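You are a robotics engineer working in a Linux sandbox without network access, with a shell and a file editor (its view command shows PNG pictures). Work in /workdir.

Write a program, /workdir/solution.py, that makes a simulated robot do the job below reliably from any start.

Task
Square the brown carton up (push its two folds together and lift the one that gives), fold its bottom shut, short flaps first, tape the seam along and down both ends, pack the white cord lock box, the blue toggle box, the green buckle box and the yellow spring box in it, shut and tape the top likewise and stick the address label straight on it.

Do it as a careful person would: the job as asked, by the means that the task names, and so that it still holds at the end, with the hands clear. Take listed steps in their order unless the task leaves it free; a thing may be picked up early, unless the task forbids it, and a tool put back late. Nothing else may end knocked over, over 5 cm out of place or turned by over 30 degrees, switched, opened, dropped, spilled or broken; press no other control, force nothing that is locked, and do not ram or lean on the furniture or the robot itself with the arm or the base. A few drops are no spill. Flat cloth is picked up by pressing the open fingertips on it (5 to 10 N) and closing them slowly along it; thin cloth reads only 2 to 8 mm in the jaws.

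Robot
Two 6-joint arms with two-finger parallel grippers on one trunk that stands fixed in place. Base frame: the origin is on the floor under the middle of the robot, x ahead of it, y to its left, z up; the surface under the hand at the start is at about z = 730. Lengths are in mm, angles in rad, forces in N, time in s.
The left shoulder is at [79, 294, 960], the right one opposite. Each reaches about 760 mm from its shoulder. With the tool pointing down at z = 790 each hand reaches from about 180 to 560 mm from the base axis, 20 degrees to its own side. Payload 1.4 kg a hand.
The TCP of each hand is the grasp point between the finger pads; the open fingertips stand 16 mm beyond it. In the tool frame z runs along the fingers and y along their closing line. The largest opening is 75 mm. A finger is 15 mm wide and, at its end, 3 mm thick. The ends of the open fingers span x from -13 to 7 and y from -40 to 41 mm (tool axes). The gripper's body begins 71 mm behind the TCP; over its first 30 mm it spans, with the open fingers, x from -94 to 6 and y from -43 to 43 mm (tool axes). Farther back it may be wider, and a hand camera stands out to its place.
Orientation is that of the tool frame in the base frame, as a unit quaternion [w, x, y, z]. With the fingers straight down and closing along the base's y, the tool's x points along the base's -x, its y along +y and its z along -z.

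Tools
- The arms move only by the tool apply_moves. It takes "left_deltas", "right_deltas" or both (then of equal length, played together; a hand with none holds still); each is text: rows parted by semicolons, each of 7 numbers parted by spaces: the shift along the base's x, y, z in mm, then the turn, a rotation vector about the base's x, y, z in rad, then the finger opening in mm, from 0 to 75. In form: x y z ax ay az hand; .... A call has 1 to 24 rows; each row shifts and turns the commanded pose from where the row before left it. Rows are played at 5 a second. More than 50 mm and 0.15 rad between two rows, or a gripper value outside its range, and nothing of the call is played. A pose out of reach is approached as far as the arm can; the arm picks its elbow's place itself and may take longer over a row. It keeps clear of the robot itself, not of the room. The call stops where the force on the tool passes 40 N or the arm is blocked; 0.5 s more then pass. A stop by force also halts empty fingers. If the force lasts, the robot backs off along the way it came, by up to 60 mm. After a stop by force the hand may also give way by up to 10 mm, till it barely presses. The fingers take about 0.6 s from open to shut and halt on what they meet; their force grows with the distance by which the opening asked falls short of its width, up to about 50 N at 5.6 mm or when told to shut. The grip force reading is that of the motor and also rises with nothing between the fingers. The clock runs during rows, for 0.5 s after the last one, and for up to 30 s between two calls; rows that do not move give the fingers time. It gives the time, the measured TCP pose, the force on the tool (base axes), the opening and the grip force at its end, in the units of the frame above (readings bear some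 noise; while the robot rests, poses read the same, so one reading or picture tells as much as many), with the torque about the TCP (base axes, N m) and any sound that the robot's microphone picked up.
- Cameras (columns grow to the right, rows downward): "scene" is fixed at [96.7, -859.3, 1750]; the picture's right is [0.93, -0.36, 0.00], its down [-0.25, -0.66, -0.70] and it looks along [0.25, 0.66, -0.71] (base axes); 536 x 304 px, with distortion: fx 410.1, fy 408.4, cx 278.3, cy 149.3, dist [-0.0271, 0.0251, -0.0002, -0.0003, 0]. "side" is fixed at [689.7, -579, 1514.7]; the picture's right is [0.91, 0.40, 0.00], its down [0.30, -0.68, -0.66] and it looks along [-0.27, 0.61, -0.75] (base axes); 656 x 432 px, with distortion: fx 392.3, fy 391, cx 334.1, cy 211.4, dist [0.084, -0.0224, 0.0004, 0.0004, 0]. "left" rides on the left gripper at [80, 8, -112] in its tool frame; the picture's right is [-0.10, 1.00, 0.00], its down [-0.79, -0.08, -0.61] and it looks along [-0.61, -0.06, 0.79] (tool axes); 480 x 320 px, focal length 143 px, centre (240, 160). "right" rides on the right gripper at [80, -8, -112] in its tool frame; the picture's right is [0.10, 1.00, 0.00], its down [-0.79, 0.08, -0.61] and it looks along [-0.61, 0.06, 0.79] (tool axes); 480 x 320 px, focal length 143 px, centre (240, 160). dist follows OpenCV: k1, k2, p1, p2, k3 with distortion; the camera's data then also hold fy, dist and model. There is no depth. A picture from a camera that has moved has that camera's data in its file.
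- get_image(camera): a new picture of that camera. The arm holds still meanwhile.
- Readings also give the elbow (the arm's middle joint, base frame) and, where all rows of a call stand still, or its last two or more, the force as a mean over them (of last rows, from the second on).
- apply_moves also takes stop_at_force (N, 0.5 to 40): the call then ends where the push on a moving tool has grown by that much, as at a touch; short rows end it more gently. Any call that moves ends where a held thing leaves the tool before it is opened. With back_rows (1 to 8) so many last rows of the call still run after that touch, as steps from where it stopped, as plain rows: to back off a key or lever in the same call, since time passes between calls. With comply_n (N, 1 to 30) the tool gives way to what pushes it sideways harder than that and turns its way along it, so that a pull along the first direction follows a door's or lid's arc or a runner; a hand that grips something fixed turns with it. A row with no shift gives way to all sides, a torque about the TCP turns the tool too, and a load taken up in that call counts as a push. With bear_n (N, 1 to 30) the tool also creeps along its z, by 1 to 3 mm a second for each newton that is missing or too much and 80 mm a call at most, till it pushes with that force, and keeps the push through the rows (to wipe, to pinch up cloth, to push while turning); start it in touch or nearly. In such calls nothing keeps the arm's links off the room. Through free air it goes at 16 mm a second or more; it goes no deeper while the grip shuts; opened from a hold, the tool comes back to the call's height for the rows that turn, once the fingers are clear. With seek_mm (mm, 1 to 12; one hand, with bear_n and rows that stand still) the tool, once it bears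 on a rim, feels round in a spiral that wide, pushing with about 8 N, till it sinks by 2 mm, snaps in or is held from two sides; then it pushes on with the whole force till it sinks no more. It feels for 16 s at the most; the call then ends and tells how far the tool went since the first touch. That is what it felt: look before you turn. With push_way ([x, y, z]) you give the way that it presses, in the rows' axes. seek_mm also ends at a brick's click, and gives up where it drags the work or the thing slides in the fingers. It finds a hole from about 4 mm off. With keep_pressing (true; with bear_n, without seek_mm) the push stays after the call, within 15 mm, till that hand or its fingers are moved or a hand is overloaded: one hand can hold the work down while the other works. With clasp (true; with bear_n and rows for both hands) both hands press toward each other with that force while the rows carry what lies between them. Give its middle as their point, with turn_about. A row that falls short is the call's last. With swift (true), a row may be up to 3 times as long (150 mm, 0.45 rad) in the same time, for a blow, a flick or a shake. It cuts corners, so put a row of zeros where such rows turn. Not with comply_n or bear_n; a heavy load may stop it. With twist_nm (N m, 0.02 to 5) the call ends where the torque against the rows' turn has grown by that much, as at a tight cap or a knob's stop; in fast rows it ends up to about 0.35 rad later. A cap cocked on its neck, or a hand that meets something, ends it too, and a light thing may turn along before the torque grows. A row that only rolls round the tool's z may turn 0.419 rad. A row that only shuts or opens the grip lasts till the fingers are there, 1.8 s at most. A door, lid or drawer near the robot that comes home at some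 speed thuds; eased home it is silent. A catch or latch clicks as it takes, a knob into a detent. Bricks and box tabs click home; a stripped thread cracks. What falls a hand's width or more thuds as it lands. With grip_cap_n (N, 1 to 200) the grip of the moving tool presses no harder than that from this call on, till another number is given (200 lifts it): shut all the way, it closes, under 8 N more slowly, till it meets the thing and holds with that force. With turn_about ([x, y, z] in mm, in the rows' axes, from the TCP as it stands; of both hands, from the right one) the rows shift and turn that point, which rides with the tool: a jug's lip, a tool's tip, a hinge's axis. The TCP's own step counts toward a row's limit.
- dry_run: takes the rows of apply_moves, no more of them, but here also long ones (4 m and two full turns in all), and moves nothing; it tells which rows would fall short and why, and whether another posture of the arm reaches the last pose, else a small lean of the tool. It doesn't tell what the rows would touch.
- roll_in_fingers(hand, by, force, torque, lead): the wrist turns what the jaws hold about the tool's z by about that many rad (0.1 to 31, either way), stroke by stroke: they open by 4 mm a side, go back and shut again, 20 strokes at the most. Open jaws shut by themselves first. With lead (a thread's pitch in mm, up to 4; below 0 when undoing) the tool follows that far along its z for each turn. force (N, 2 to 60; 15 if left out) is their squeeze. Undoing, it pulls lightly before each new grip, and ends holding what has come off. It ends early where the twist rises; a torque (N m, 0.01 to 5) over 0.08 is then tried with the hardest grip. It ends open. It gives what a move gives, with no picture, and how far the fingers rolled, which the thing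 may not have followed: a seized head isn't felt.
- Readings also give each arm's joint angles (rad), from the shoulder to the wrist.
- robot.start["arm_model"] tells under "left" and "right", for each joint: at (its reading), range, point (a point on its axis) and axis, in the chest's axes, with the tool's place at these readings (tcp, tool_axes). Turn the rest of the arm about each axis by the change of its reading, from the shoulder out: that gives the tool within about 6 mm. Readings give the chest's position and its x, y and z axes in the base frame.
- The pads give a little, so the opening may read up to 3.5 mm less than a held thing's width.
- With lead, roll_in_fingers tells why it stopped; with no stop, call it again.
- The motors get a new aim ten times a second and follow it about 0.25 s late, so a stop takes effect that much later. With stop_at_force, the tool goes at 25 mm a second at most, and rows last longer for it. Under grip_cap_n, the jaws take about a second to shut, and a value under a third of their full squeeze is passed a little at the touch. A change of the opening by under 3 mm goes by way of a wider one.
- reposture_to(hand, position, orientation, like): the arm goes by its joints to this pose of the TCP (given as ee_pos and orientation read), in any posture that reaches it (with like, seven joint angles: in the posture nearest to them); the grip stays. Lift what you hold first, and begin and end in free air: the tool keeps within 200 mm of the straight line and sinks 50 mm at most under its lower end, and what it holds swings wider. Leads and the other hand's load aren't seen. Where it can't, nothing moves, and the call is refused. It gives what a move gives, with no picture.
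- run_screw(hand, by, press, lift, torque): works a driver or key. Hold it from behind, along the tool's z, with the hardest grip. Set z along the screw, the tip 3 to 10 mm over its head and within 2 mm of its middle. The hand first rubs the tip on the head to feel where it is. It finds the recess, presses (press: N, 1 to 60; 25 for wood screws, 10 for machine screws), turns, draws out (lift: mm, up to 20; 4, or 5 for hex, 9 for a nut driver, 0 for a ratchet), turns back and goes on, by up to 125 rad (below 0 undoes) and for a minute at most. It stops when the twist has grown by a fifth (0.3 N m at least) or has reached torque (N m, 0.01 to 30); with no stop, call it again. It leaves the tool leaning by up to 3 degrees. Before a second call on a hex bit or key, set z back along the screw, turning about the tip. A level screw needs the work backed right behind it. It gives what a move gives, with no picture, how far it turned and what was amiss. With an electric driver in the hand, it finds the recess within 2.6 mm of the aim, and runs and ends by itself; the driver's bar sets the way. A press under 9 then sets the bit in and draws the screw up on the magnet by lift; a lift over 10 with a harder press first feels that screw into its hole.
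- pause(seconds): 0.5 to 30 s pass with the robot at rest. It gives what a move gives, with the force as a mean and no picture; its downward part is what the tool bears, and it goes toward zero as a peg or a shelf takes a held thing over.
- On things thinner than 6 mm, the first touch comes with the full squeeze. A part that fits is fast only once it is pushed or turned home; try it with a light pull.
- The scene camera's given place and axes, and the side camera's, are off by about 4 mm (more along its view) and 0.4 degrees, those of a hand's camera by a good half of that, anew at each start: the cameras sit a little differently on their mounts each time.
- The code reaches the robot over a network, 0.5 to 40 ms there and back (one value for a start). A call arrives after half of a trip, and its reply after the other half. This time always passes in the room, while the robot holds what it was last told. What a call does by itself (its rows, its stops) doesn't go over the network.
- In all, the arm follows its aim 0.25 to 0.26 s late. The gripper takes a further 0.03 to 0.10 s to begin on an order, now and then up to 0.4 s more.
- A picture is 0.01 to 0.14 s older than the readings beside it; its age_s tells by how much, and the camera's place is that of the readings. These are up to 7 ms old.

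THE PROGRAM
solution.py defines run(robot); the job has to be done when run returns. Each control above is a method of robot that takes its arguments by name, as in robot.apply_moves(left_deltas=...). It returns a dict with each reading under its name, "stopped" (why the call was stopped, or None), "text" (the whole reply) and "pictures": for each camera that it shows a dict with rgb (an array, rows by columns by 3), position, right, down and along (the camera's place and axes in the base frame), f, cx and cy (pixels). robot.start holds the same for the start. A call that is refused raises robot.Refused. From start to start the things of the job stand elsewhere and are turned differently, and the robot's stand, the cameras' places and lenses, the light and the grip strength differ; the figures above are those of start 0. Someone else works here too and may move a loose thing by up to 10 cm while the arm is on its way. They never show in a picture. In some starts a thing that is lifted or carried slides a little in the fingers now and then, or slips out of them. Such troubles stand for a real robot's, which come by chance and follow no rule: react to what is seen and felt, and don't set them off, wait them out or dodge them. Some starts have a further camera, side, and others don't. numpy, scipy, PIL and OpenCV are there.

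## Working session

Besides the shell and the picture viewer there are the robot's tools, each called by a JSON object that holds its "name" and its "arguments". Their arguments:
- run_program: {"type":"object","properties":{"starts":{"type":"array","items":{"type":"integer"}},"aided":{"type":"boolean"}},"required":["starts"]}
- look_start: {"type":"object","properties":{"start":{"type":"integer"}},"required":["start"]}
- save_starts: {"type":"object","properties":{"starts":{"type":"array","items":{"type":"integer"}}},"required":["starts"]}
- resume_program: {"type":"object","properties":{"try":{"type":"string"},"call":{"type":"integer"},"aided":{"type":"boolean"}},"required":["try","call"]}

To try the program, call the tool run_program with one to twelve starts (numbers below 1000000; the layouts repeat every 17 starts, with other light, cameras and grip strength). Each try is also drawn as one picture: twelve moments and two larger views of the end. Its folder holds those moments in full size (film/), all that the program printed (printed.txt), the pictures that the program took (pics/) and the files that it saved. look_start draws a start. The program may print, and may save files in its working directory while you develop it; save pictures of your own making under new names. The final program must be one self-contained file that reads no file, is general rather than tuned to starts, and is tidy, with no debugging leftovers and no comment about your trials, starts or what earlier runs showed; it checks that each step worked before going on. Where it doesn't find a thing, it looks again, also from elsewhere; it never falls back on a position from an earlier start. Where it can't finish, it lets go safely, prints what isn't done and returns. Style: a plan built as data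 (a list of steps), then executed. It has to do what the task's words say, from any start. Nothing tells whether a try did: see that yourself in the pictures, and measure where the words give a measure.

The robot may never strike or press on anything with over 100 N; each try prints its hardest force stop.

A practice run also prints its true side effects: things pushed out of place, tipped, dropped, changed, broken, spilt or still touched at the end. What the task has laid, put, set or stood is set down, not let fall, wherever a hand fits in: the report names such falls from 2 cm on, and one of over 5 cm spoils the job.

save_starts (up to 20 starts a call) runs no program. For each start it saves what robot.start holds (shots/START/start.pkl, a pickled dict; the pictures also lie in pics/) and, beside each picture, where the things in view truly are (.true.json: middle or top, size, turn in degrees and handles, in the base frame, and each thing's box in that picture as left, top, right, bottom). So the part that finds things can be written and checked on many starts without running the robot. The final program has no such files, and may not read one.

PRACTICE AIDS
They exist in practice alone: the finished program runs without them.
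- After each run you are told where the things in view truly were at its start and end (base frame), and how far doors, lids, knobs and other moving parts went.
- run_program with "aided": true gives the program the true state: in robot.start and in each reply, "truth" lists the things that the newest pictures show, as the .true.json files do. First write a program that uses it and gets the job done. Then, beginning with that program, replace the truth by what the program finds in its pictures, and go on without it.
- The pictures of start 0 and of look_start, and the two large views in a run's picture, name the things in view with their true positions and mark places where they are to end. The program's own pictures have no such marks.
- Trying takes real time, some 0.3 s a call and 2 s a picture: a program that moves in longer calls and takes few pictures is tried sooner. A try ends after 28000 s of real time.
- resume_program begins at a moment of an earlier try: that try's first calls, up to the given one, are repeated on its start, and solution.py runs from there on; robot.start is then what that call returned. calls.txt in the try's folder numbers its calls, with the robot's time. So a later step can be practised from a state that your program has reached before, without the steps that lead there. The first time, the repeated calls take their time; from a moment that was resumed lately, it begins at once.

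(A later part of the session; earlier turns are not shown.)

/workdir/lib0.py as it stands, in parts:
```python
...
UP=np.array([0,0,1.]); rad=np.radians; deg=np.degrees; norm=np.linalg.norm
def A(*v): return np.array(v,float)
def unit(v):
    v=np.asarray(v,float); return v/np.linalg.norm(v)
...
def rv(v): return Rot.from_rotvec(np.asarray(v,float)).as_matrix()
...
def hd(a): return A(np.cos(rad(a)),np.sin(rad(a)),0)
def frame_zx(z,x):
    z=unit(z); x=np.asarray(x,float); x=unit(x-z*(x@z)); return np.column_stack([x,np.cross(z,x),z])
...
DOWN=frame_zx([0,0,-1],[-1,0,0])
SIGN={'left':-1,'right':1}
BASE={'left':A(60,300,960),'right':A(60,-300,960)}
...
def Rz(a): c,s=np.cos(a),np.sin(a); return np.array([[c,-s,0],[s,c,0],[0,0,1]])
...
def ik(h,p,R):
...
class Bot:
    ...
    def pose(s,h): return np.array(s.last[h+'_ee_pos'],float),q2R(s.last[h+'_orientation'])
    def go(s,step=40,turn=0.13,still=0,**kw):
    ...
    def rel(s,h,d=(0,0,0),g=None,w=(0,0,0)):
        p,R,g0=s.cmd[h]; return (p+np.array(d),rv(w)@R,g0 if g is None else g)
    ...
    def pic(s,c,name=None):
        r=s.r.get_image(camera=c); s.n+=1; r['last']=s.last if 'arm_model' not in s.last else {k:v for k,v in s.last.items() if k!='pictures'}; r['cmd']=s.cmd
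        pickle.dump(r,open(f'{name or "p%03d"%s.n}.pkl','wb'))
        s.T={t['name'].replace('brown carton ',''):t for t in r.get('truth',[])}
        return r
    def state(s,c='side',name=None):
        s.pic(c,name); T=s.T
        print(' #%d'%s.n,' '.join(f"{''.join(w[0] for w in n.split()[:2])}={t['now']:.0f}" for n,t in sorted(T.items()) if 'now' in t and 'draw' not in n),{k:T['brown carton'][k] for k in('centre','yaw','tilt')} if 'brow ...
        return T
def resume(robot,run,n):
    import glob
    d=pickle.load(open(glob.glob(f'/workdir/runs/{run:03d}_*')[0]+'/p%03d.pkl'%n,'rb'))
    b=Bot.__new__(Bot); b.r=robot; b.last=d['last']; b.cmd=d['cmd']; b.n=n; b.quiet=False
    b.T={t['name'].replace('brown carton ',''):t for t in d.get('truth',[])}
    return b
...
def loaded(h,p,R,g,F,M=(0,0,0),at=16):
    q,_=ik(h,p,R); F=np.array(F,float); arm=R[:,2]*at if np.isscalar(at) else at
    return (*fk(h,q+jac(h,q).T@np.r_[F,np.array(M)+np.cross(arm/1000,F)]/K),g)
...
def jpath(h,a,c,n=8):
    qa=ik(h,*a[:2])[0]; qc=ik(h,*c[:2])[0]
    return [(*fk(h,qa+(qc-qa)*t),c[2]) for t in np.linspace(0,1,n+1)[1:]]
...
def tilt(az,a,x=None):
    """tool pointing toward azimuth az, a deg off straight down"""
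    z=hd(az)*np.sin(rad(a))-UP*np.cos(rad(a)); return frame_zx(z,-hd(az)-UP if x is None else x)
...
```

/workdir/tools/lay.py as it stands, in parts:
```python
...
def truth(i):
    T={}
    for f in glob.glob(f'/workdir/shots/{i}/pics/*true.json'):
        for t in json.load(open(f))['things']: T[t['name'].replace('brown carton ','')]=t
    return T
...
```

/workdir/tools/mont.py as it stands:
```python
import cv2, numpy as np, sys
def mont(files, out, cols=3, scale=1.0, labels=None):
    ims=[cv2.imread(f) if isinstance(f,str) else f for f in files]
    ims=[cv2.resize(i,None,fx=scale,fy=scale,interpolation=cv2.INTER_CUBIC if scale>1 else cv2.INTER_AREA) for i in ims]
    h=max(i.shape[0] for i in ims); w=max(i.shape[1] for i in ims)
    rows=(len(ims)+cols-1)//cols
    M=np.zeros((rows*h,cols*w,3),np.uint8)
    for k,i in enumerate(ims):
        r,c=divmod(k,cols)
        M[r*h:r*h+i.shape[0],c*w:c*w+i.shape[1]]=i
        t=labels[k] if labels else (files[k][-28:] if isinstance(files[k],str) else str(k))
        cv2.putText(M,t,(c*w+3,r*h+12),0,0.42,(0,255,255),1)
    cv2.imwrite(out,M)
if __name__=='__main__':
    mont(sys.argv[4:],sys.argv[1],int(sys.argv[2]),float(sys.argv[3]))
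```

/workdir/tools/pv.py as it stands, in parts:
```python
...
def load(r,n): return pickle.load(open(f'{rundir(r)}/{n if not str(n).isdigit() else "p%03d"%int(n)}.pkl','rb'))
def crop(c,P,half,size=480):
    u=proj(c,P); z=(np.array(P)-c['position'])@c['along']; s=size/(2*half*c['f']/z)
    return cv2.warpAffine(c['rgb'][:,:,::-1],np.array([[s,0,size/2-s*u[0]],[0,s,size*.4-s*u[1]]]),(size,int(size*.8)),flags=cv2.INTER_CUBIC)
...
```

View /workdir/v/m.png

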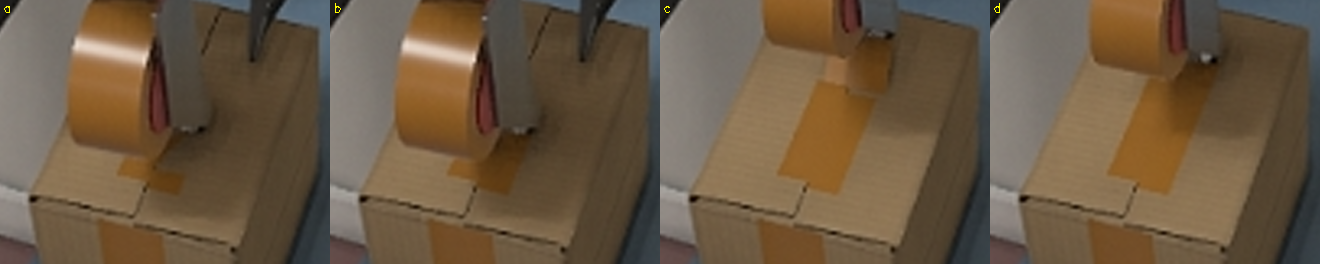

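```bash
cd /workdir
python3 - <<'E'
import sys;sys.path[:0]=['tools']
from lib0 import *
from lay import truth
for i in range(17):
    T=truth(i); l=T.get('address label')
    if not l: print(i,'none'); continue
    az=l['yaw']+90; P=A(*l['centre'])-hd(az)*55
    print(i,l['centre'],az,[[round(ik('right',P,tilt(az,a)@Rz(s*np.pi/2))[1],2) for a in (85,75,65,55)] for s in(1,-1)])
for az in (97,60,30,0,-30):
  for z in (830,905): print(az,z,[[round(ik('right',A(400,0,z)-hd(az)*55,tilt(az,a)@Rz(s*np.pi/2))[1],2) for a in (75,65,55,45)] for s in(1,-1)])
E
cat tools/lay.py
```

```text
0 [638.0, -318.0, 805.0] -16.0 [[np.float64(-0.15), np.float64(0.15), np.float64(0.31), np.float64(0.28)], [np.float64(-0.02), np.float64(0.29), np.float64(0.63), np.float64(0.71)]]
1 [693.0, -257.0, 805.0] 0.0 [[np.float64(0.06), np.float64(0.34), np.float64(0.43), np.float64(0.43)], [np.float64(0.1), np.float64(0.38), np.float64(0.51), np.float64(0.54)]]
2 [710.0, 202.0, 805.0] 40.0 [[np.float64(-0.09), np.float64(-0.08), np.float64(-0.13), np.float64(-0.22)], [np.float64(-0.07), np.float64(-0.06), np.float64(-0.1), np.float64(-0.19)]]
3 [632.0, -307.0, 805.0] 36.0 [[np.float64(0.3), np.float64(0.52), np.float64(0.62), np.float64(0.54)], [np.float64(0.01), np.float64(0.12), np.float64(-0.03), np.float64(-0.14)]]
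4 [643.0, -357.0, 805.0] 0.0 [[np.float64(-0.07), np.float64(0.23), np.float64(0.54), np.float64(0.58)], [np.float64(-0.12), np.float64(0.17), np.float64(0.41), np.float64(0.41)]]
5 [790.0, -240.0, 805.0] -26.0 [[np.float64(0.29), np.float64(0.22), np.float64(0.11), np.float64(0.02)], [np.float64(0.01), np.float64(0.02), np.float64(-0.03), np.float64(-0.11)]]
6 [622.0, -275.0, 805.0] -14.0 [[np.float64(-0.2), np.float64(0.1), np.float64(0.28), np.float64(0.24)], [np.float64(-0.04), np.float64(0.28), np.float64(0.62), np.float64(0.75)]]
7 [607.0, -334.0, 805.0] 36.0 [[np.float64(0.29), np.float64(0.45), np.float64(0.56), np.float64(0.59)], [np.float64(-0.03), np.float64(0.06), np.float64(-0.11), np.float64(-0.22)]]
8 [534.0, -265.0, 805.0] -20.0 [[np.float64(-0.52), np.float64(-0.16), np.float64(0.15), np.float64(0.08)], [np.float64(-0.24), np.float64(0.16), np.float64(0.56), np.float64(0.7)]]
9 [685.0, -301.0, 805.0] -1.0 [[np.float64(0.04), np.float64(0.32), np.float64(0.46), np.float64(0.47)], [np.float64(0.05), np.float64(0.33), np.float64(0.48), np.float64(0.5)]]
10 [680.0, -236.0, 805.0] -17.0 [[np.float64(0.05), np.float64(0.29), np.float64(0.2), np.float64(0.14)], [np.float64(0.25), np.float64(0.57), np.float64(0.62), np.float64(0.54)]]
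11 [623.0, -159.0, 805.0] -21.0 [[np.float64(0.01), np.float64(0.15), np.float64(0.0), np.float64(-0.1)], [np.float64(0.3), np.float64(0.56), np.float64(0.61), np.float64(0.53)]]
12 [543.0, -307.0, 805.0] 0.0 [[np.float64(-0.51), np.float64(-0.19), np.float64(0.19), np.float64(0.48)], [np.float64(-0.53), np.float64(-0.2), np.float64(0.18), np.float64(0.47)]]
13 [617.0, -326.0, 805.0] -21.0 [[np.float64(-0.22), np.float64(0.1), np.float64(0.26), np.float64(0.21)], [np.float64(-0.04), np.float64(0.29), np.float64(0.64), np.float64(0.78)]]
14 [745.0, -164.0, 805.0] -25.0 [[np.float64(0.33), np.float64(0.16), np.float64(0.02), np.float64(-0.09)], [np.float64(0.08), np.float64(0.09), np.float64(0.04), np.float64(-0.05)]]
15 [303.0, -485.0, 805.0] -58.0 [[np.float64(-2.88), np.float64(-1.46), np.float64(-1.12), np.float64(-0.24)], [np.float64(-0.95), np.float64(-0.35), np.float64(0.02), np.float64(0.06)]]
16 [705.0, -304.0, 805.0] 18.0 [[np.float64(0.27), np.float64(0.56), np.float64(0.58), np.float64(0.5)], [np.float64(0.11), np.float64(0.32), np.float64(0.26), np.float64(0.21)]]
97 830 [[np.float64(0.18), np.float64(0.36), np.float64(0.53), np.float64(0.57)], [np.float64(-0.7), np.float64(-0.8), np.float64(-0.81), np.float64(-0.8)]]
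97 905 [[np.float64(0.18), np.float64(0.36), np.float64(0.53), np.float64(0.48)], [np.float64(-0.7), np.float64(-0.8), np.float64(-0.81), np.float64(-0.8)]]
60 830 [[np.float64(0.06), np.float64(0.45), np.float64(0.53), np.float64(0.65)], [np.float64(-0.23), np.float64(0.22), np.float64(0.19), np.float64(0.16)]]
60 905 [[np.float64(0.39), np.float64(0.48), np.float64(0.6), np.float64(0.76)], [np.float64(0.18), np.float64(0.24), np.float64(0.19), np.float64(0.16)]]
30 830 [[np.float64(-0.27), np.float64(0.17), np.float64(0.31), np.float64(0.31)], [np.float64(-0.08), np.float64(0.34), np.float64(0.44), np.float64(0.57)]]
30 905 [[np.float64(0.17), np.float64(0.25), np.float64(0.32), np.float64(0.31)], [np.float64(0.3), np.float64(0.39), np.float64(0.52), np.float64(0.67)]]
0 830 [[np.float64(-0.06), np.float64(-0.25), np.float64(-0.35), np.float64(-0.4)], [np.float64(0.34), np.float64(0.47), np.float64(0.63), np.float64(0.79)]]
0 905 [[np.float64(-0.06), np.float64(-0.25), np.float64(-0.35), np.float64(-0.4)], [np.float64(0.34), np.float64(0.47), np.float64(0.63), np.float64(0.76)]]
-30 830 [[np.float64(-0.52), np.float64(-0.78), np.float64(-0.93), np.float64(-1.04)], [np.float64(-0.03), np.float64(0.16), np.float64(0.21), np.float64(0.24)]]
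-30 905 [[np.float64(-0.52), np.float64(-0.78), np.float64(-0.93), np.float64(-1.04)], [np.float64(-0.19), np.float64(0.05), np.float64(0.15), np.float64(0.16)]]
import sys,glob,json,pickle; sys.path[:0]=['/workdir','/workdir/tools']
from lib0 import *
from mont import mont
def truth(i):
    T={}
    for f in glob.glob(f'/workdir/shots/{i}/pics/*true.json'):
        for t in json.load(open(f))['things']: T[t['name'].replace('brown carton ','')]=t
    return T
def start(i): return pickle.load(open(f'/workdir/shots/{i}/start.pkl','rb'))
if __name__=='__main__':
  ims=[]
  for i in range(17):
    T=truth(i); T.update(truth(i+17)); S=start(i); s=.24; W,H=1500,1000; o=A(420,0,730)
    im=rectify(S['pictures']['scene'],o,A(0,-1,0),A(1,0,0),W,H,s); im2=rectify(S['pictures']['side'],o,A(0,-1,0),A(1,0,0),W,H,s)
    im=np.where(im2.sum(-1,keepdims=True)>0,im2,im).copy()
    px=lambda p:(int((W/2-p[1])*s),int((H/2-(p[0]-o[0]))*s))
    def rect(c,yaw,a,b,col):
        c=A(*c); cv2.polylines(im,[np.array([px(c+hd(yaw)*a/2*i+hd(yaw+90)*b/2*j) for i,j in((1,1),(1,-1),(-1,-1),(-1,1))])],True,col,1)
    for n,t in T.items():
        if 'size' in t and 'centre' in t and n!='brown carton': rect(t['centre'],t['yaw'],*t['size'][:2],(0,0,255) if 'gun' in n else (255,0,255))
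    oo,R,*_=carton_from_truth(T); yaw=deg(np.arctan2(R[1,0],R[0,0])); rect(oo-R[:,0]*75,yaw,370,243,(0,255,255))
    for h in BASE: cv2.circle(im,px(BASE[h]),4,(0,255,0),-1)
    cv2.drawMarker(im,px((450,0)),(0,255,0),cv2.MARKER_CROSS,10)
    print(i,(oo-R[:,0]*75).round()[:2],round(yaw-90),'gun',T.get('red tape gun',{}).get('centre'),T.get('red tape gun',{}).get('yaw'),'lab',T['address label']['centre'][:2],T['address label']['yaw']+90)
    ims.append(im)
  mont(ims,'/workdir/v/m.png',4,1.0,[str(i) for i in range(17)])
```

```bash
cd /workdir; cat > solution.py <<'E'
import sys,os
sys.path.insert(0,'/workdir')
from lib0 import *
def run(robot):
    b=resume(robot,46,225); b.quiet=True
    for i in range(3): b.go(right=b.rel('right',UP*45),step=10); print('up',i)
    ex=hd(73); H=A(383,-431,757)-ex*53-hd(163)*17; R=frame_zx(-UP,ex)
    b.go(right=b.rel('right',(30,-300,0)))
    b.go(right=jpath('right',b.cmd['right'],(H+UP*100,R,0))); b.go(right=(H,R,0),step=10,still=2)
    b.go(right=b.rel('right',g=60),still=3); b.go(right=b.rel('right',UP*130))
    def lab(c='side'):
        b.pic(c); l=b.T.get('address label',{}); print(b.n,b.pose('right')[0],b.last['right_wrist_force'],b.last['right_finger_gap'],[l.get(k) for k in('centre','yaw','tilt','foot_top_z')])
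    R=tilt(0,68)@Rz(np.pi/2); P=A(586+18,-357,805)-R[:,2]*16
    b.go(right=jpath('right',b.cmd['right'],(P+A(-60,0,60),R,40))+[(P+A(-45,0,0),R,40)],still=2); lab(); lab('right')
    b.go(right=(P,R,40),step=8,still=2); e=P-b.pose('right')[0]; b.go(right=(P+e,R,40),still=2); lab(); lab('right')
    b.go(right=b.rel('right',g=0),still=4); lab()
    b.go(right=b.rel('right',(-10,0,20)),step=5); lab()
    b.go(right=b.rel('right',(-20,0,40)),step=5); lab()
    b.go(right=b.rel('right',(-60,0,100)),step=15); lab(); lab('right')
E
```

```text
(no output)
```

{"name": "resume_program", "arguments": {"try": "046_start4", "call": 225, "aided": true}}

```text
start 4: the program ran to its end; ended at 350 s after 24 calls; force stops 0; side effects: pk label is still touched; picture: runs/047_start4/film.png
truly, at the start (base frame, mm): white cord lock box middle [525.0, 378.0, 748.0], turned 149.0 degrees; brown carton inside top [408.0, 23.0, 808.0], turned -90.0 degrees; blue toggle box middle [325.0, 371.0, 748.0], turned -108.0 degrees; green buckle box middle [616.0, 167.0, 748.0], turned -173.0 degrees; yellow spring box middle [493.0, 209.0, 748.0], turned 143.0 degrees; address label middle [643.0, -357.0, 805.0], turned -90.0 degrees; brown carton back bottom flap middle [364.0, -127.0, 741.0], turned to 0.0 degrees (shut 90.0, open 0.0); brown carton left bottom flap middle [368.0, 58.0, 738.0], turned to 0.0 degrees (shut 90.0, open 0.0); brown carton front bottom flap middle [364.0, 23.0, 732.0], turned to 0.0 degrees (shut 90.0, open 0.0); brown carton right bottom flap middle [368.0, -162.0, 734.0], turned to -0.0 degrees (shut 90.0, open 0.0); brown carton left wall middle [448.0, 58.0, 738.0], turned to 2.0 degrees (shut 90.0, open 0.0); brown carton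 back wall middle [448.0, -127.0, 741.0], turned to 178.0 degrees (shut 90.0, open 0.0); brown carton right wall middle [448.0, -162.0, 734.0], turned to 2.0 degrees (shut 90.0, open 0.0); brown carton left top flap middle [528.0, 58.0, 738.0], turned to 0.0 degrees (shut 90.0, open 0.0); brown carton front top flap middle [532.0, 23.0, 732.0], turned to 0.0 degrees (shut 90.0, open 0.0); brown carton back top flap middle [532.0, -127.0, 741.0], turned to 0.0 degrees (shut 90.0, open 0.0)
truly, at the end (base frame, mm): brown carton middle [305.0, 12.0, 851.0], turned -83.0 degrees; white cord lock box middle [525.0, 378.0, 748.0], turned 149.0 degrees; brown carton inside top [381.0, 21.0, 891.0], turned -83.0 degrees; blue toggle box middle [325.0, 371.0, 748.0], turned -108.0 degrees; green buckle box middle [616.0, 167.0, 748.0], turned -173.0 degrees; yellow spring box middle [491.0, 217.0, 748.0], turned 145.0 degrees; address label middle [550.0, -357.0, 945.0], turned -89.0 degrees; brown carton left wall middle [369.0, 129.0, 851.0], turned to 87.6 degrees (shut 90.0, open 0.0); brown carton left bottom flap middle [372.0, 91.0, 892.0], turned to 91.4 degrees (shut 90.0, open 0.0); brown carton left top flap middle [369.0, 129.0, 772.0], turned to 0.8 degrees (shut 90.0, open 0.0); brown carton front bottom flap middle [343.0, 17.0, 897.0], turned to 90.3 degrees (shut 90.0, open 0.0); brown carton back bottom flap middle [420.0, 20.0, 897.0], turned to 90.2 degrees (shut 90.0, open 0.0); brown carton back wall middle [458.0, 24.0, 851.0], turned to 92.4 degrees (shut 90.0, open 0.0); red tape gun middle [379.0, -427.0, 759.0], turned 76.0 degrees; label feeder middle [669.0, -357.0, 767.0], turned -90.0 degrees; brown carton right bottom flap middle [392.0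, -55.0, 893.0], turned to 90.0 degrees (shut 90.0, open 0.0)
truly, parts that move: brown carton back bottom flap turns from 90 (shut) to 0 (open) degrees: 0 at the start, 0 to 90.3 on the way, 90.2 at the end; brown carton left bottom flap turns from 90 (shut) to 0 (open) degrees: 0 at the start, 0 to 91.5 on the way, 91.4 at the end; brown carton front bottom flap turns from 90 (shut) to 0 (open) degrees: 0 at the start, 0 to 90.4 on the way, 90.3 at the end; brown carton right bottom flap turns from 90 (shut) to 0 (open) degrees: -0 at the start, -0 to 90.4 on the way, 90 at the end; brown carton left wall turns from 90 (shut) to 0 (open) degrees: 2 at the start, 2 to 87.6 on the way, 87.6 at the end; brown carton back wall turns from 90 (shut) to 0 (open) degrees: 178 at the start, 92.4 to 178 on the way, 92.4 at the end; brown carton right wall turns from 90 (shut) to 0 (open) degrees: 2 at the start, 2 to 87.6 on the way, 87.6 at the end; brown carton left top flap turns from 90 (shut) to 0 (open) degrees: 0 at the start, 0 to 0.8 on the way, 0.8 at the end
up 0
up 1
  !! heard: snap
up 2
235 [ 542.3 -356.9  811.9] [-0.5, 0.9, 0.3] 39.9 [[643.0, -357.0, 805.0], -90.0, 0, [804.0, 806.0]]
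236 [ 542.3 -356.9  811.9] [-0.5, 0.9, 0.3] 39.9 [[643.0, -357.0, 805.0], -90.0, 0, [804.0, 806.0]]
239 [ 589.3 -356.9  811.3] [0.4, -0.1, -0.1] 39.9 [[643.0, -357.0, 805.0], -90.0, 0, [804.0, 806.0]]
240 [ 589.3 -356.9  811.3] [0.4, -0.1, -0.1] 39.9 [[643.0, -357.0, 805.0], -90.0, 0, [804.0, 806.0]]
242 [ 589.7 -356.6  811.1] [-0.6, 0.5, 0.2] 0.0 [[644.0, -357.0, 812.0], -90.0, 0, [805.0, 818.0]]
244 [ 580.8 -356.5  823.1] [1.1, 0.5, -1.2] 0.0 [[634.0, -355.0, 818.0], -89.0, 12, [805.0, 831.0]]
246 [ 562.8 -354.9  863.7] [1.7, -0.4, -1.5] 0.0 [[610.0, -354.0, 842.0], -89.0, 33, [812.0, 872.0]]
248 [ 503.6 -356.8  966.5] [1.6, -0.8, -0.7] 0.0 [[550.0, -357.0, 945.0], -89.0, 33, [915.0, 974.0]]
249 [ 503.6 -356.8  966.5] [1.6, -0.8, -0.7] 0.0 [[550.0, -357.0, 945.0], -89.0, 33, [915.0, 974.0]]
```

```bash
cd /workdir; python3 - <<'E'
import sys;sys.path[:0]=['tools']
from pv import *
ims=[]
for n,P in ((239,[620,-357,810]),(242,[620,-357,810]),(244,[620,-357,810]),(246,[610,-357,830]),(248,[540,-357,950])):
    ims.append(crop(load(47,n)['pictures']['side'],P,100,330))
for n in (236,240,249):
    c=load(47,n)['pictures']['right']; ims.append(cv2.resize(c['rgb'][:240,90:390,::-1],(330,264)))
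mont(ims,'v/m.png',4,1.0,list('abcdefgh'))
E
```

```text
(no output)
```

View /workdir/v/m.png

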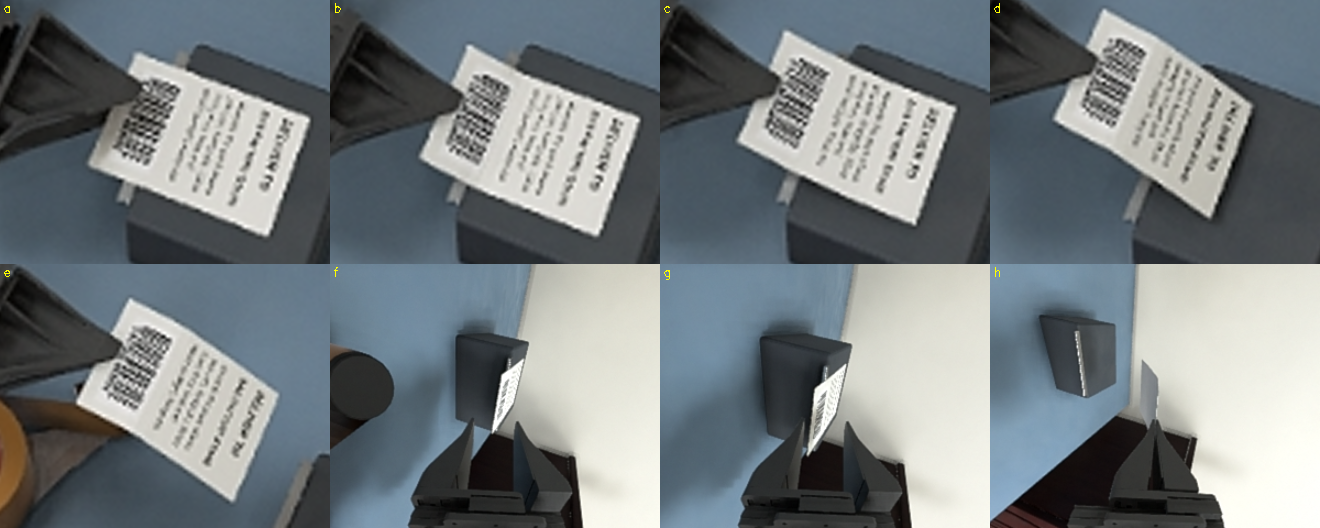

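```bash
cd /workdir
cat > solution.py <<'E'
import sys,os
sys.path.insert(0,'/workdir')
from lib0 import *
def run(robot):
    b=resume(robot,47,249); b.quiet=True
    tip=lambda p,R,g=0:(p-R[:,2]*16,R,g)
    T=lambda h:b.pose(h)[0]+b.pose(h)[1][:,2]*16
    b.state(); o,R,th,*_=b.C; c=o+R@A(-75*np.cos(rad(th)),77,0); u=unit(R[:,0]*A(1,1,0)); f=np.cross(u,UP); G=c+UP*47.5-f*30; print(G)
    def lab(c='side'):
        b.pic(c); l=b.T.get('address label',{}); print(b.n,T('right'),b.last['right_wrist_force'],b.last['right_finger_gap'],[l.get(k) for k in('centre','yaw','tilt','foot_top_z')])
    R=tilt(97,68)@Rz(np.pi/2); P=G-u*42
    b.go(right=b.rel('right',UP*50))
    b.go(right=jpath('right',b.cmd['right'],tip(P+UP*90+u*15,R)),still=2); lab()
    for z,d in((50,15),(30,6),(12,1)): b.go(right=tip(P+UP*z+u*d,R),step=6,still=2); lab()
    b.go(right=loaded('right',*tip(P+UP*3,R),-UP*1.5),step=6,still=2); lab()
    b.go(right=b.rel('right',UP*5,g=12),still=3); lab()
    b.go(right=b.rel('right',-u*20+UP*3),step=4,still=2); lab()
    b.go(right=b.rel('right',-u*30+UP*10),step=4,still=2); lab()
    R=tilt(97,35)
    b.go(right=b.rel('right',UP*50)); b.go(right=jpath('right',b.cmd['right'],tip(G+UP*50,R)))
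    for d in (38,0,-38):
        b.go(right=[tip(G+u*d+UP*20,R),loaded('right',*tip(G+u*d,R),-UP*6)],step=8,still=2); lab(); b.go(right=[tip(G+u*d,R),tip(G+u*d+UP*25,R)],step=8)
    b.go(right=b.rel('right',UP*30-u*150)); lab(); b.state()
E
```

```text
(no output)
```

{"name": "resume_program", "arguments": {"try": "047_start4", "call": 249, "aided": true}}

```text
start 4: the program ran to its end; ended at 390 s after 32 calls; force stops 0; side effects: pk label is still touched; picture: runs/048_start4/film.png
truly, at the start (base frame, mm): white cord lock box middle [525.0, 378.0, 748.0], turned 149.0 degrees; brown carton inside top [408.0, 23.0, 808.0], turned -90.0 degrees; blue toggle box middle [325.0, 371.0, 748.0], turned -108.0 degrees; green buckle box middle [616.0, 167.0, 748.0], turned -173.0 degrees; yellow spring box middle [493.0, 209.0, 748.0], turned 143.0 degrees; address label middle [643.0, -357.0, 805.0], turned -90.0 degrees; brown carton back bottom flap middle [364.0, -127.0, 741.0], turned to 0.0 degrees (shut 90.0, open 0.0); brown carton left bottom flap middle [368.0, 58.0, 738.0], turned to 0.0 degrees (shut 90.0, open 0.0); brown carton front bottom flap middle [364.0, 23.0, 732.0], turned to 0.0 degrees (shut 90.0, open 0.0); brown carton right bottom flap middle [368.0, -162.0, 734.0], turned to -0.0 degrees (shut 90.0, open 0.0); brown carton left wall middle [448.0, 58.0, 738.0], turned to 2.0 degrees (shut 90.0, open 0.0); brown carton back wall middle [448.0, -127.0, 741.0], turned to 178.0 degrees (shut 90.0, open 0.0); brown carton right wall middle [448.0, -162.0, 734.0], turned to 2.0 degrees (shut 90.0, open 0.0); brown carton left top flap middle [528.0, 58.0, 738.0], turned to 0.0 degrees (shut 90.0, open 0.0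); brown carton front top flap middle [532.0, 23.0, 732.0], turned to 0.0 degrees (shut 90.0, open 0.0); brown carton back top flap middle [532.0, -127.0, 741.0], turned to 0.0 degrees (shut 90.0, open 0.0)
truly, at the end (base frame, mm): brown carton middle [309.0, -106.0, 851.0], turned -81.0 degrees; white cord lock box middle [525.0, 378.0, 748.0], turned 149.0 degrees; brown carton inside top [385.0, -94.0, 891.0], turned -81.0 degrees; blue toggle box middle [325.0, 371.0, 748.0], turned -108.0 degrees; green buckle box middle [616.0, 167.0, 748.0], turned -173.0 degrees; yellow spring box middle [491.0, 217.0, 748.0], turned 145.0 degrees; address label middle [337.0, -162.0, 935.0], turned 101.0 degrees; brown carton right bottom flap middle [398.0, -170.0, 893.0], turned to 89.9 degrees (shut 90.0, open 0.0); brown carton front bottom flap middle [347.0, -100.0, 899.0], turned to 87.5 degrees (shut 90.0, open 0.0); brown carton back bottom flap middle [424.0, -94.0, 897.0], turned to 90.2 degrees (shut 90.0, open 0.0); brown carton right wall middle [403.0, -208.0, 851.0], turned to 87.6 degrees (shut 90.0, open 0.0); brown carton back wall middle [462.0, -89.0, 851.0], turned to 92.4 degrees (shut 90.0, open 0.0); brown carton left bottom flap middle [373.0, -25.0, 893.0], turned to 90.8 degrees (shut 90.0, open 0.0); brown carton right top flap middle [402.0, -208.0, 772.0], turned to -0.0 degrees (shut 90.0, open 0.0); brown carton front top flap middle [309.0, -106.0, 768.0], turned to 0.2 degrees (shut 90.0, open 0.0); brown carton left wall middle [368.0, 13.0, 851.0], turned to 87.6 degrees (shut 90.0, open 0.0)
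truly, parts that move: brown carton back bottom flap turns from 90 (shut) to 0 (open) degrees: 0 at the start, 0 to 90.3 on the way, 90.2 at the end; brown carton left bottom flap turns from 90 (shut) to 0 (open) degrees: 0 at the start, 0 to 91.5 on the way, 90.8 at the end; brown carton front bottom flap turns from 90 (shut) to 0 (open) degrees: 0 at the start, 0 to 90.3 on the way, 87.5 at the end; brown carton right bottom flap turns from 90 (shut) to 0 (open) degrees: -0 at the start, -0 to 91.4 on the way, 89.9 at the end; brown carton left wall turns from 90 (shut) to 0 (open) degrees: 2 at the start, 2 to 87.6 on the way, 87.6 at the end; brown carton back wall turns from 90 (shut) to 0 (open) degrees: 178 at the start, 92.4 to 178 on the way, 92.4 at the end; brown carton right wall turns from 90 (shut) to 0 (open) degrees: 2 at the start, 2 to 87.6 on the way, 87.6 at the end; brown carton left top flap turns from 90 (shut) to 0 (open) degrees: 0 at the start, 0 to 0.8 on the way, 0.8 at the end
 #250 th=88 fb=90 bb=90 lt=1 lb=91 rb=90 mid [382.  18. 851.] u [-0.12  0.99  0.  ] w [ 0.  0. -1.] 
[352.16  14.72 898.8 ]
253 [352.83 -14.38 985.43] [-0.7, 0.0, -0.1] 0.0 [[349.0, 27.0, 956.0], 8.0, 38, [921.0, 991.0]]
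255 [355.51 -12.47 952.35] [0.0, -0.4, 0.1] 0.0 [[351.0, 32.0, 929.0], 8.0, 31, [899.0, 958.0]]
257 [356.62 -18.88 932.65] [0.2, 0.5, 0.8] 0.0 [[348.0, 31.0, 918.0], 8.0, 19, [899.0, 938.0]]
259 [356.22 -24.58 914.95] [0.1, 0.0, 0.1] 0.0 [[347.0, 26.0, 910.0], 8.0, 6, [899.0, 920.0]]
261 [356.77 -24.74 911.63] [0.6, -0.4, 3.3] 0.0 [[347.0, 27.0, 908.0], 9.0, 6, [899.0, 917.0]]
263 [356.02 -25.17 909.26] [1.2, 1.1, 2.3] 11.8 [[348.0, 25.0, 903.0], 8.0, 2, [899.0, 907.0]]
265 [353.84 -42.9  909.64] [-0.5, 1.6, 1.8] 11.8 [[344.0, 7.0, 903.0], 9.0, 5, [899.0, 907.0]]
267 [357.59 -74.4  915.04] [-1.3, 1.0, -0.9] 12.0 [[346.0, -27.0, 905.0], 11.0, 8, [899.0, 911.0]]
271 [352.08  72.2  921.  ] [-0.8, 1.7, 9.2] 0.0 [[314.0, 87.0, 925.0], 105.0, 32, [895.0, 955.0]]
274 [358.56  34.74 926.31] [-1.8, 0.4, 12.3] 0.0 [[321.0, 50.0, 930.0], 105.0, 33, [899.0, 961.0]]
277 [362.82  -5.89 926.3 ] [-1.4, -2.0, 13.8] 0.0 [[325.0, 9.0, 930.0], 105.0, 32, [899.0, 961.0]]
280 [ 370.53 -170.25  945.22] [-0.9, 0.4, -1.4] 0.0 [[337.0, -162.0, 935.0], 101.0, 36, [897.0, 973.0]]
 #281 th=88 fb=88 bb=90 lb=91 rb=90 mid [385. -97. 851.] u [-0.15  0.99 -0.  ] w [-0. -0. -1.]
```

```bash
cd /workdir; python3 tools/pv.py 48 4 330 120 350,0,910 p255 p259 p261 p263 p265 p267 p271 p280
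```

```text
(no output)
```

View /workdir/v/m.png

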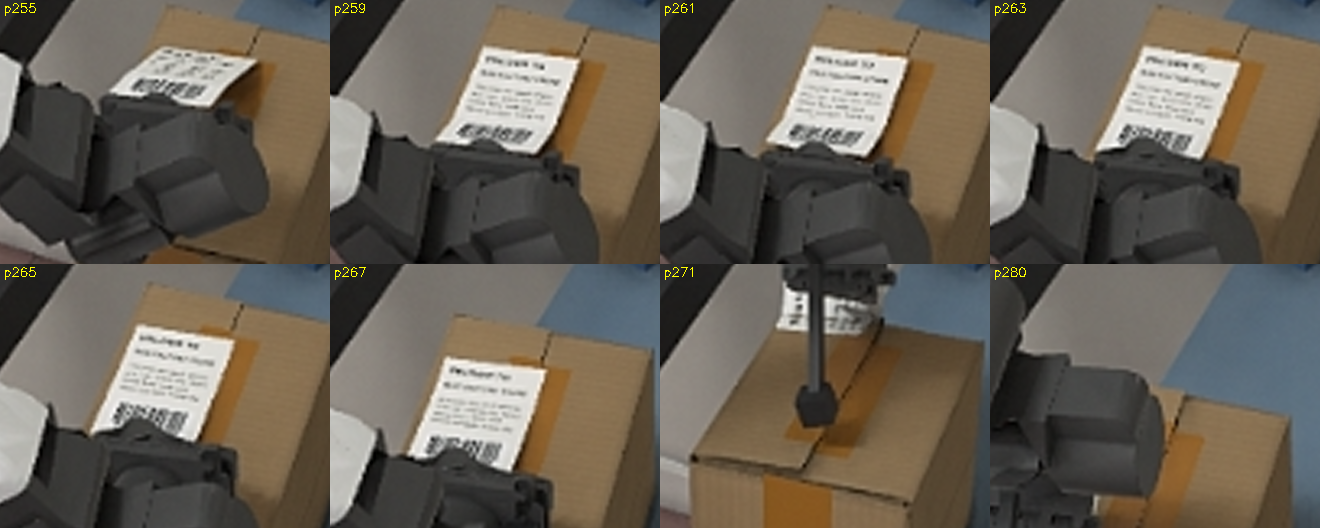

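```bash
cd /workdir; cat > solution.py <<'E'
import sys,os
sys.path.insert(0,'/workdir')
from lib0 import *
def run(robot):
    b=resume(robot,48,261); b.quiet=True
    tip=lambda p,R,g=0:(p-R[:,2]*16,R,g)
    T=lambda h:b.pose(h)[0]+b.pose(h)[1][:,2]*16
    b.state(); o,R,th,*_=b.C; u=unit(R[:,0]*A(1,1,0)); G=A(347,27,899)
    def lab(c='side'):
        b.pic(c); l=b.T.get('address label',{}); print(b.n,T('right').round(),b.last['right_wrist_force'],b.last['left_wrist_force'],[l.get(k) for k in('centre','yaw','tilt','foot_top_z')])
    R=tilt(-83,35)
    b.go(left=jpath('left',b.cmd['left'],tip(G+u*38+UP*50,R)))
    def press(d): b.go(left=[tip(G+u*d+UP*20,R),loaded('left',*tip(G+u*d,R),-UP*7)],step=8,still=3); lab()
    def lift(d): b.go(left=[tip(G+u*d,R),tip(G+u*d+UP*25,R)],step=8)
    press(38); lift(38); press(5)
    b.go(right=b.rel('right',UP*8,g=12),still=3); lab()
    for i in range(3): b.go(right=b.rel('right',-u*15+UP*2),step=4,still=2); lab()
    b.go(right=b.rel('right',-u*60+UP*20),step=8)
    lift(5); lab(); press(-38); lift(-38)
    b.go(left=b.rel('left',UP*30+u*150)); lab(); b.state()
E
```

```text
(no output)
```

{"name": "resume_program", "arguments": {"try": "048_start4", "call": 261, "aided": true}}

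```text
start 4: the program ran to its end; ended at 391 s after 24 calls; force stops 0; side effects: none; picture: runs/049_start4/film.png
truly, at the start (base frame, mm): white cord lock box middle [525.0, 378.0, 748.0], turned 149.0 degrees; brown carton inside top [408.0, 23.0, 808.0], turned -90.0 degrees; blue toggle box middle [325.0, 371.0, 748.0], turned -108.0 degrees; green buckle box middle [616.0, 167.0, 748.0], turned -173.0 degrees; yellow spring box middle [493.0, 209.0, 748.0], turned 143.0 degrees; address label middle [643.0, -357.0, 805.0], turned -90.0 degrees; brown carton back bottom flap middle [364.0, -127.0, 741.0], turned to 0.0 degrees (shut 90.0, open 0.0); brown carton left bottom flap middle [368.0, 58.0, 738.0], turned to 0.0 degrees (shut 90.0, open 0.0); brown carton front bottom flap middle [364.0, 23.0, 732.0], turned to 0.0 degrees (shut 90.0, open 0.0); brown carton right bottom flap middle [368.0, -162.0, 734.0], turned to -0.0 degrees (shut 90.0, open 0.0); brown carton left wall middle [448.0, 58.0, 738.0], turned to 2.0 degrees (shut 90.0, open 0.0); brown carton back wall middle [448.0, -127.0, 741.0], turned to 178.0 degrees (shut 90.0, open 0.0); brown carton right wall middle [448.0, -162.0, 734.0], turned to 2.0 degrees (shut 90.0, open 0.0); brown carton left top flap middle [528.0, 58.0, 738.0], turned to 0.0 degrees (shut 90.0, open 0.0); brown carton front top flap middle [532.0, 23.0, 732.0], turned to 0.0 degrees (shut 90.0, open 0.0); brown carton back top flap middle [532.0, -127.0, 741.0], turned to 0.0 degrees (shut 90.0, open 0.0)
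truly, at the end (base frame, mm): brown carton middle [308.0, 10.0, 851.0], turned -83.0 degrees; white cord lock box middle [525.0, 378.0, 748.0], turned 149.0 degrees; brown carton inside top [384.0, 18.0, 891.0], turned -83.0 degrees; blue toggle box middle [325.0, 371.0, 748.0], turned -108.0 degrees; green buckle box middle [616.0, 167.0, 748.0], turned -173.0 degrees; yellow spring box middle [491.0, 217.0, 748.0], turned 145.0 degrees; address label middle [351.0, 22.0, 899.0], turned 8.0 degrees; brown carton right bottom flap middle [395.0, -58.0, 893.0], turned to 90.0 degrees (shut 90.0, open 0.0); brown carton right wall middle [397.0, -96.0, 851.0], turned to 87.6 degrees (shut 90.0, open 0.0); brown carton left bottom flap middle [375.0, 88.0, 892.0], turned to 91.4 degrees (shut 90.0, open 0.0); brown carton left wall middle [372.0, 127.0, 851.0], turned to 87.6 degrees (shut 90.0, open 0.0); brown carton front bottom flap middle [346.0, 14.0, 897.0], turned to 90.3 degrees (shut 90.0, open 0.0); brown carton back bottom flap middle [423.0, 17.0, 897.0], turned to 90.0 degrees (shut 90.0, open 0.0); brown carton right top flap middle [397.0, -96.0, 772.0], turned to -0.0 degrees (shut 90.0, open 0.0); brown carton left top flap middle [372.0, 126.0, 772.0], turned to 0.8 degrees (shut 90.0, open 0.0); brown carton back wall middle [461.0, 21.0, 851.0], turned to 92.4 degrees (shut 90.0, open 0.0)
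truly, parts that move: brown carton back bottom flap turns from 90 (shut) to 0 (open) degrees: 0 at the start, 0 to 90.2 on the way, 90 at the end; brown carton left bottom flap turns from 90 (shut) to 0 (open) degrees: 0 at the start, 0 to 91.4 on the way, 91.4 at the end; brown carton front bottom flap turns from 90 (shut) to 0 (open) degrees: 0 at the start, 0 to 90.3 on the way, 90.3 at the end; brown carton right bottom flap turns from 90 (shut) to 0 (open) degrees: -0 at the start, -0 to 90 on the way, 90 at the end; brown carton left wall turns from 90 (shut) to 0 (open) degrees: 2 at the start, 2 to 87.6 on the way, 87.6 at the end; brown carton back wall turns from 90 (shut) to 0 (open) degrees: 178 at the start, 92.4 to 178 on the way, 92.4 at the end; brown carton right wall turns from 90 (shut) to 0 (open) degrees: 2 at the start, 2 to 87.6 on the way, 87.6 at the end; brown carton left top flap turns from 90 (shut) to 0 (open) degrees: 0 at the start, 0 to 0.8 on the way, 0.8 at the end
 #262 th=88 ft=2 fb=90 bb=90 lb=91 rb=90 mid [381.  18. 851.] u [-0.12  0.99 -0.  ] w [-0. -0. -1.] 
265 [357. -25. 912.] [0.4, -0.1, 2.5] [-0.6, 2.6, 12.3] [[347.0, 27.0, 908.0], 9.0, 6, [899.0, 917.0]]
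268 [357. -25. 912.] [0.1, 0.4, 3.0] [-1.0, 2.3, 13.9] [[347.0, 27.0, 908.0], 8.0, 5, [899.0, 917.0]]
270 [357. -26. 909.] [0.5, 0.3, 1.4] [-2.0, 2.3, 13.7] [[348.0, 25.0, 903.0], 8.0, 1, [898.0, 907.0]]
272 [355. -38. 910.] [-0.4, 1.2, -0.2] [-0.4, 1.8, 13.3] [[348.0, 24.0, 899.0], 8.0, 1, [898.0, 900.0]]
274 [355. -55. 910.] [-0.5, 1.3, 0.7] [-0.9, 2.9, 12.7] [[348.0, 24.0, 899.0], 8.0, 1, [898.0, 900.0]]
276 [357. -70. 912.] [-1.6, 0.0, 0.5] [-1.2, 2.4, 12.0] [[349.0, 24.0, 899.0], 8.0, 1, [898.0, 900.0]]
279 [ 366. -130.  931.] [0.1, 1.2, -0.2] [0.6, 0.3, 0.0] [[351.0, 22.0, 899.0], 8.0, 0, [899.0, 900.0]]
281 [ 367. -130.  931.] [-0.6, 0.5, -0.3] [-0.4, 2.3, 12.8] [[351.0, 22.0, 899.0], 8.0, 0, [898.0, 900.0]]
284 [ 367. -130.  931.] [-1.0, 0.9, -0.3] [1.4, -0.3, 0.2] [[351.0, 22.0, 899.0], 8.0, 0, [899.0, 900.0]]
 #285 th=88 fb=90 bb=90 lt=1 lb=91 rb=90 mid [385.  15. 851.] u [-0.11  0.99 -0.  ] w [-0. -0. -1.]
```

```bash
cd /workdir
cat > solution.py <<'E'
import sys,os
sys.path.insert(0,'/workdir')
from lib0 import *
def run(robot):
    b=Bot(robot); b.quiet=True
    rng=np.random.default_rng(1)
    park={'right':(A(300,-400,930),DOWN,75),'left':(A(300,330,930),DOWN,75)}
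    b.go(**park); b.pic('scene'); b.pic('side')
    for h in BASE:
        L=[]
        while len(L)<45:
            p=A(rng.uniform(300,480),-SIGN[h]*rng.uniform(-60,260),rng.uniform(890,1050)); R=rv(hd(rng.uniform(0,360))*rad(rng.uniform(0,80)))@DOWN@Rz(rng.uniform(-1.8,1.8))
            q,m=ik(h,p,R); w=p-R@A(44,0,166)
            if m>.1 and w[0]>230 and abs(w[1])<330: L.append((q,p,R))
        while L:
            q0=ik(h,*b.cmd[h][:2])[0]; q,p,R=L.pop(int(np.argmin([norm(l[0]-q0) for l in L])))
            b.go(**{h:jpath(h,b.cmd[h],(p,R,75),4)},still=2); b.pic(h)
        b.go(**{h:jpath(h,b.cmd[h],park[h])})
    b.pic('scene'); b.pic('side')
E
```

```text
(no output)
```

{"name": "run_program", "arguments": {"starts": [4,12], "aided": true}}

```text
start 4: the program ran to its end; ended at 224 s after 187 calls; force stops 0; side effects: none; picture: runs/050_start4/film.png
truly, at the start (base frame, mm): white cord lock box middle [525.0, 378.0, 748.0], turned 149.0 degrees; brown carton inside top [408.0, 23.0, 808.0], turned -90.0 degrees; blue toggle box middle [325.0, 371.0, 748.0], turned -108.0 degrees; green buckle box middle [616.0, 167.0, 748.0], turned -173.0 degrees; yellow spring box middle [493.0, 209.0, 748.0], turned 143.0 degrees; address label middle [643.0, -357.0, 805.0], turned -90.0 degrees; brown carton back bottom flap middle [364.0, -127.0, 741.0], turned to 0.0 degrees (shut 90.0, open 0.0); brown carton left bottom flap middle [368.0, 58.0, 738.0], turned to 0.0 degrees (shut 90.0, open 0.0); brown carton front bottom flap middle [364.0, 23.0, 732.0], turned to 0.0 degrees (shut 90.0, open 0.0); brown carton right bottom flap middle [368.0, -162.0, 734.0], turned to -0.0 degrees (shut 90.0, open 0.0); brown carton left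 wall middle [448.0, 58.0, 738.0], turned to 2.0 degrees (shut 90.0, open 0.0); brown carton back wall middle [448.0, -127.0, 741.0], turned to 178.0 degrees (shut 90.0, open 0.0); brown carton right wall middle [448.0, -162.0, 734.0], turned to 2.0 degrees (shut 90.0, open 0.0); brown carton left top flap middle [528.0, 58.0, 738.0], turned to 0.0 degrees (shut 90.0, open 0.0); brown carton front top flap middle [532.0, 23.0, 732.0], turned to 0.0 degrees (shut 90.0, open 0.0); brown carton back top flap middle [532.0, -127.0, 741.0], turned to 0.0 degrees (shut 90.0, open 0.0)
truly, at the end (base frame, mm): white cord lock box middle [525.0, 378.0, 748.0], turned 149.0 degrees; brown carton inside top [408.0, 23.0, 808.0], turned -90.0 degrees; blue toggle box middle [325.0, 371.0, 748.0], turned -108.0 degrees; green buckle box middle [616.0, 167.0, 748.0], turned -173.0 degrees; yellow spring box middle [493.0, 209.0, 748.0], turned 143.0 degrees; address label middle [643.0, -357.0, 805.0], turned -90.0 degrees; red tape gun middle [476.0, -457.0, 759.0], turned 0.0 degrees; brown carton right bottom flap middle [368.0, -162.0, 734.0], turned to -0.0 degrees (shut 90.0, open 0.0); brown carton left bottom flap middle [368.0, 58.0, 738.0], turned to 0.0 degrees (shut 90.0, open 0.0); brown carton back bottom flap middle [364.0, -127.0, 741.0], turned to 0.0 degrees (shut 90.0, open 0.0); brown carton right wall middle [448.0, -162.0, 734.0], turned to 2.0 degrees (shut 90.0, open 0.0); brown carton left wall middle [448.0, 58.0, 738.0], turned to 2.0 degrees (shut 90.0, open 0.0); brown carton back wall middle [448.0, -127.0, 741.0], turned to 178.0 degrees (shut 90.0, open 0.0); brown carton front bottom flap middle [364.0, 23.0, 732.0], turned to 0.0 degrees (shut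 90.0, open 0.0); brown carton right top flap middle [528.0, -162.0, 734.0], turned to -0.0 degrees (shut 90.0, open 0.0); brown carton left top flap middle [528.0, 58.0, 738.0], turned to 0.0 degrees (shut 90.0, open 0.0)
truly, parts that move: brown carton back bottom flap turns from 90 (shut) to 0 (open) degrees: 0 at the start, 0 to 0 on the way, 0 at the end; brown carton left bottom flap turns from 90 (shut) to 0 (open) degrees: 0 at the start, 0 to 0 on the way, 0 at the end; brown carton front bottom flap turns from 90 (shut) to 0 (open) degrees: 0 at the start, 0 to 0 on the way, 0 at the end; brown carton right bottom flap turns from 90 (shut) to 0 (open) degrees: -0 at the start, -0 to -0 on the way, -0 at the end; brown carton left wall turns from 90 (shut) to 0 (open) degrees: 2 at the start, 2 to 2 on the way, 2 at the end; brown carton back wall turns from 90 (shut) to 0 (open) degrees: 178 at the start, 178 to 178 on the way, 178 at the end; brown carton right wall turns from 90 (shut) to 0 (open) degrees: 2 at the start, 2 to 2 on the way, 2 at the end; brown carton left top flap turns from 90 (shut) to 0 (open) degrees: 0 at the start, 0 to 0 on the way, 0 at the end

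start 12: the program ran to its end; ended at 228 s after 187 calls; force stops 0; side effects: none; picture: runs/050_start12/film.png
truly, at the start (base frame, mm): brown carton middle [313.0, 15.0, 732.0], turned -78.0 degrees; white cord lock box middle [428.0, 255.0, 748.0], turned 20.0 degrees; brown carton inside top [274.0, 6.0, 808.0], turned -78.0 degrees; blue toggle box middle [240.0, 374.0, 748.0], turned -153.0 degrees; green buckle box middle [542.0, 69.0, 748.0], turned -104.0 degrees; yellow spring box middle [406.0, 441.0, 748.0], turned -133.0 degrees; address label middle [543.0, -307.0, 805.0], turned -90.0 degrees; brown carton front bottom flap middle [231.0, -3.0, 732.0], turned to 0.0 degrees (shut 90.0, open 0.0); brown carton left bottom flap middle [227.0, 33.0, 738.0], turned to 0.0 degrees (shut 90.0, open 0.0); brown carton left wall middle [305.0, 49.0, 738.0], turned to 2.0 degrees (shut 90.0, open 0.0); brown carton back bottom flap middle [261.0, -149.0, 741.0], turned to 0.0 degrees (shut 90.0, open 0.0); brown carton back wall middle [343.0, -132.0, 741.0], turned to 178.0 degrees (shut 90.0, open 0.0); brown carton left top flap middle [384.0, 65.0, 738.0], turned to 0.0 degrees (shut 90.0, open 0.0); brown carton front top flap middle [395.0, 32.0, 732.0], turned to 0.0 degrees (shut 90.0, open 0.0); brown carton right bottom flap middle [272.0, -183.0, 734.0], turned to -0.0 degrees (shut 90.0, open 0.0); brown carton right wall middle [351.0, -167.0, 734.0], turned to 2.0 degrees (shut 90.0, open 0.0)
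truly, at the end (base frame, mm): white cord lock box middle [428.0, 255.0, 748.0], turned 20.0 degrees; brown carton inside top [274.0, 6.0, 808.0], turned -78.0 degrees; blue toggle box middle [240.0, 374.0, 748.0], turned -153.0 degrees; green buckle box middle [542.0, 69.0, 748.0], turned -104.0 degrees; yellow spring box middle [406.0, 441.0, 748.0], turned -133.0 degrees; address label middle [543.0, -307.0, 805.0], turned -90.0 degrees; red tape gun middle [377.0, -407.0, 759.0], turned 0.0 degrees; brown carton right bottom flap middle [272.0, -183.0, 734.0], turned to -0.0 degrees (shut 90.0, open 0.0); brown carton right wall middle [351.0, -167.0, 734.0], turned to 2.0 degrees (shut 90.0, open 0.0); brown carton back bottom flap middle [261.0, -149.0, 741.0], turned to 0.0 degrees (shut 90.0, open 0.0); brown carton back wall middle [343.0, -132.0, 741.0], turned to 178.0 degrees (shut 90.0, open 0.0); label feeder middle [569.0, -307.0, 767.0], turned -90.0 degrees; brown carton left top flap middle [384.0, 65.0, 738.0], turned to 0.0 degrees (shut 90.0, open 0.0); brown carton left wall middle [305.0, 49.0, 738.0], turned to 2.0 degrees (shut 90.0, open 0.0); brown carton right top flap middle [429.0, -150.0, 734.0], turned to -0.0 degrees (shut 90.0, open 0.0); brown carton left bottom flap middle [227.0, 33.0, 738.0], turned to 0.0 degrees (shut 90.0, open 0.0)
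truly, parts that move: brown carton front bottom flap turns from 90 (shut) to 0 (open) degrees: 0 at the start, 0 to 0 on the way, 0 at the end; brown carton left bottom flap turns from 90 (shut) to 0 (open) degrees: 0 at the start, 0 to 0 on the way, 0 at the end; brown carton left wall turns from 90 (shut) to 0 (open) degrees: 2 at the start, 2 to 2 on the way, 2 at the end; brown carton back bottom flap turns from 90 (shut) to 0 (open) degrees: 0 at the start, 0 to 0 on the way, 0 at the end; brown carton back wall turns from 90 (shut) to 0 (open) degrees: 178 at the start, 178 to 178 on the way, 178 at the end; brown carton left top flap turns from 90 (shut) to 0 (open) degrees: 0 at the start, 0 to 0 on the way, 0 at the end; brown carton front top flap turns from 90 (shut) to 0 (open) degrees: 0 at the start, 0 to 0 on the way, 0 at the end; brown carton right bottom flap turns from 90 (shut) to 0 (open) degrees: -0 at the start, -0 to -0 on the way, -0 at the end
```

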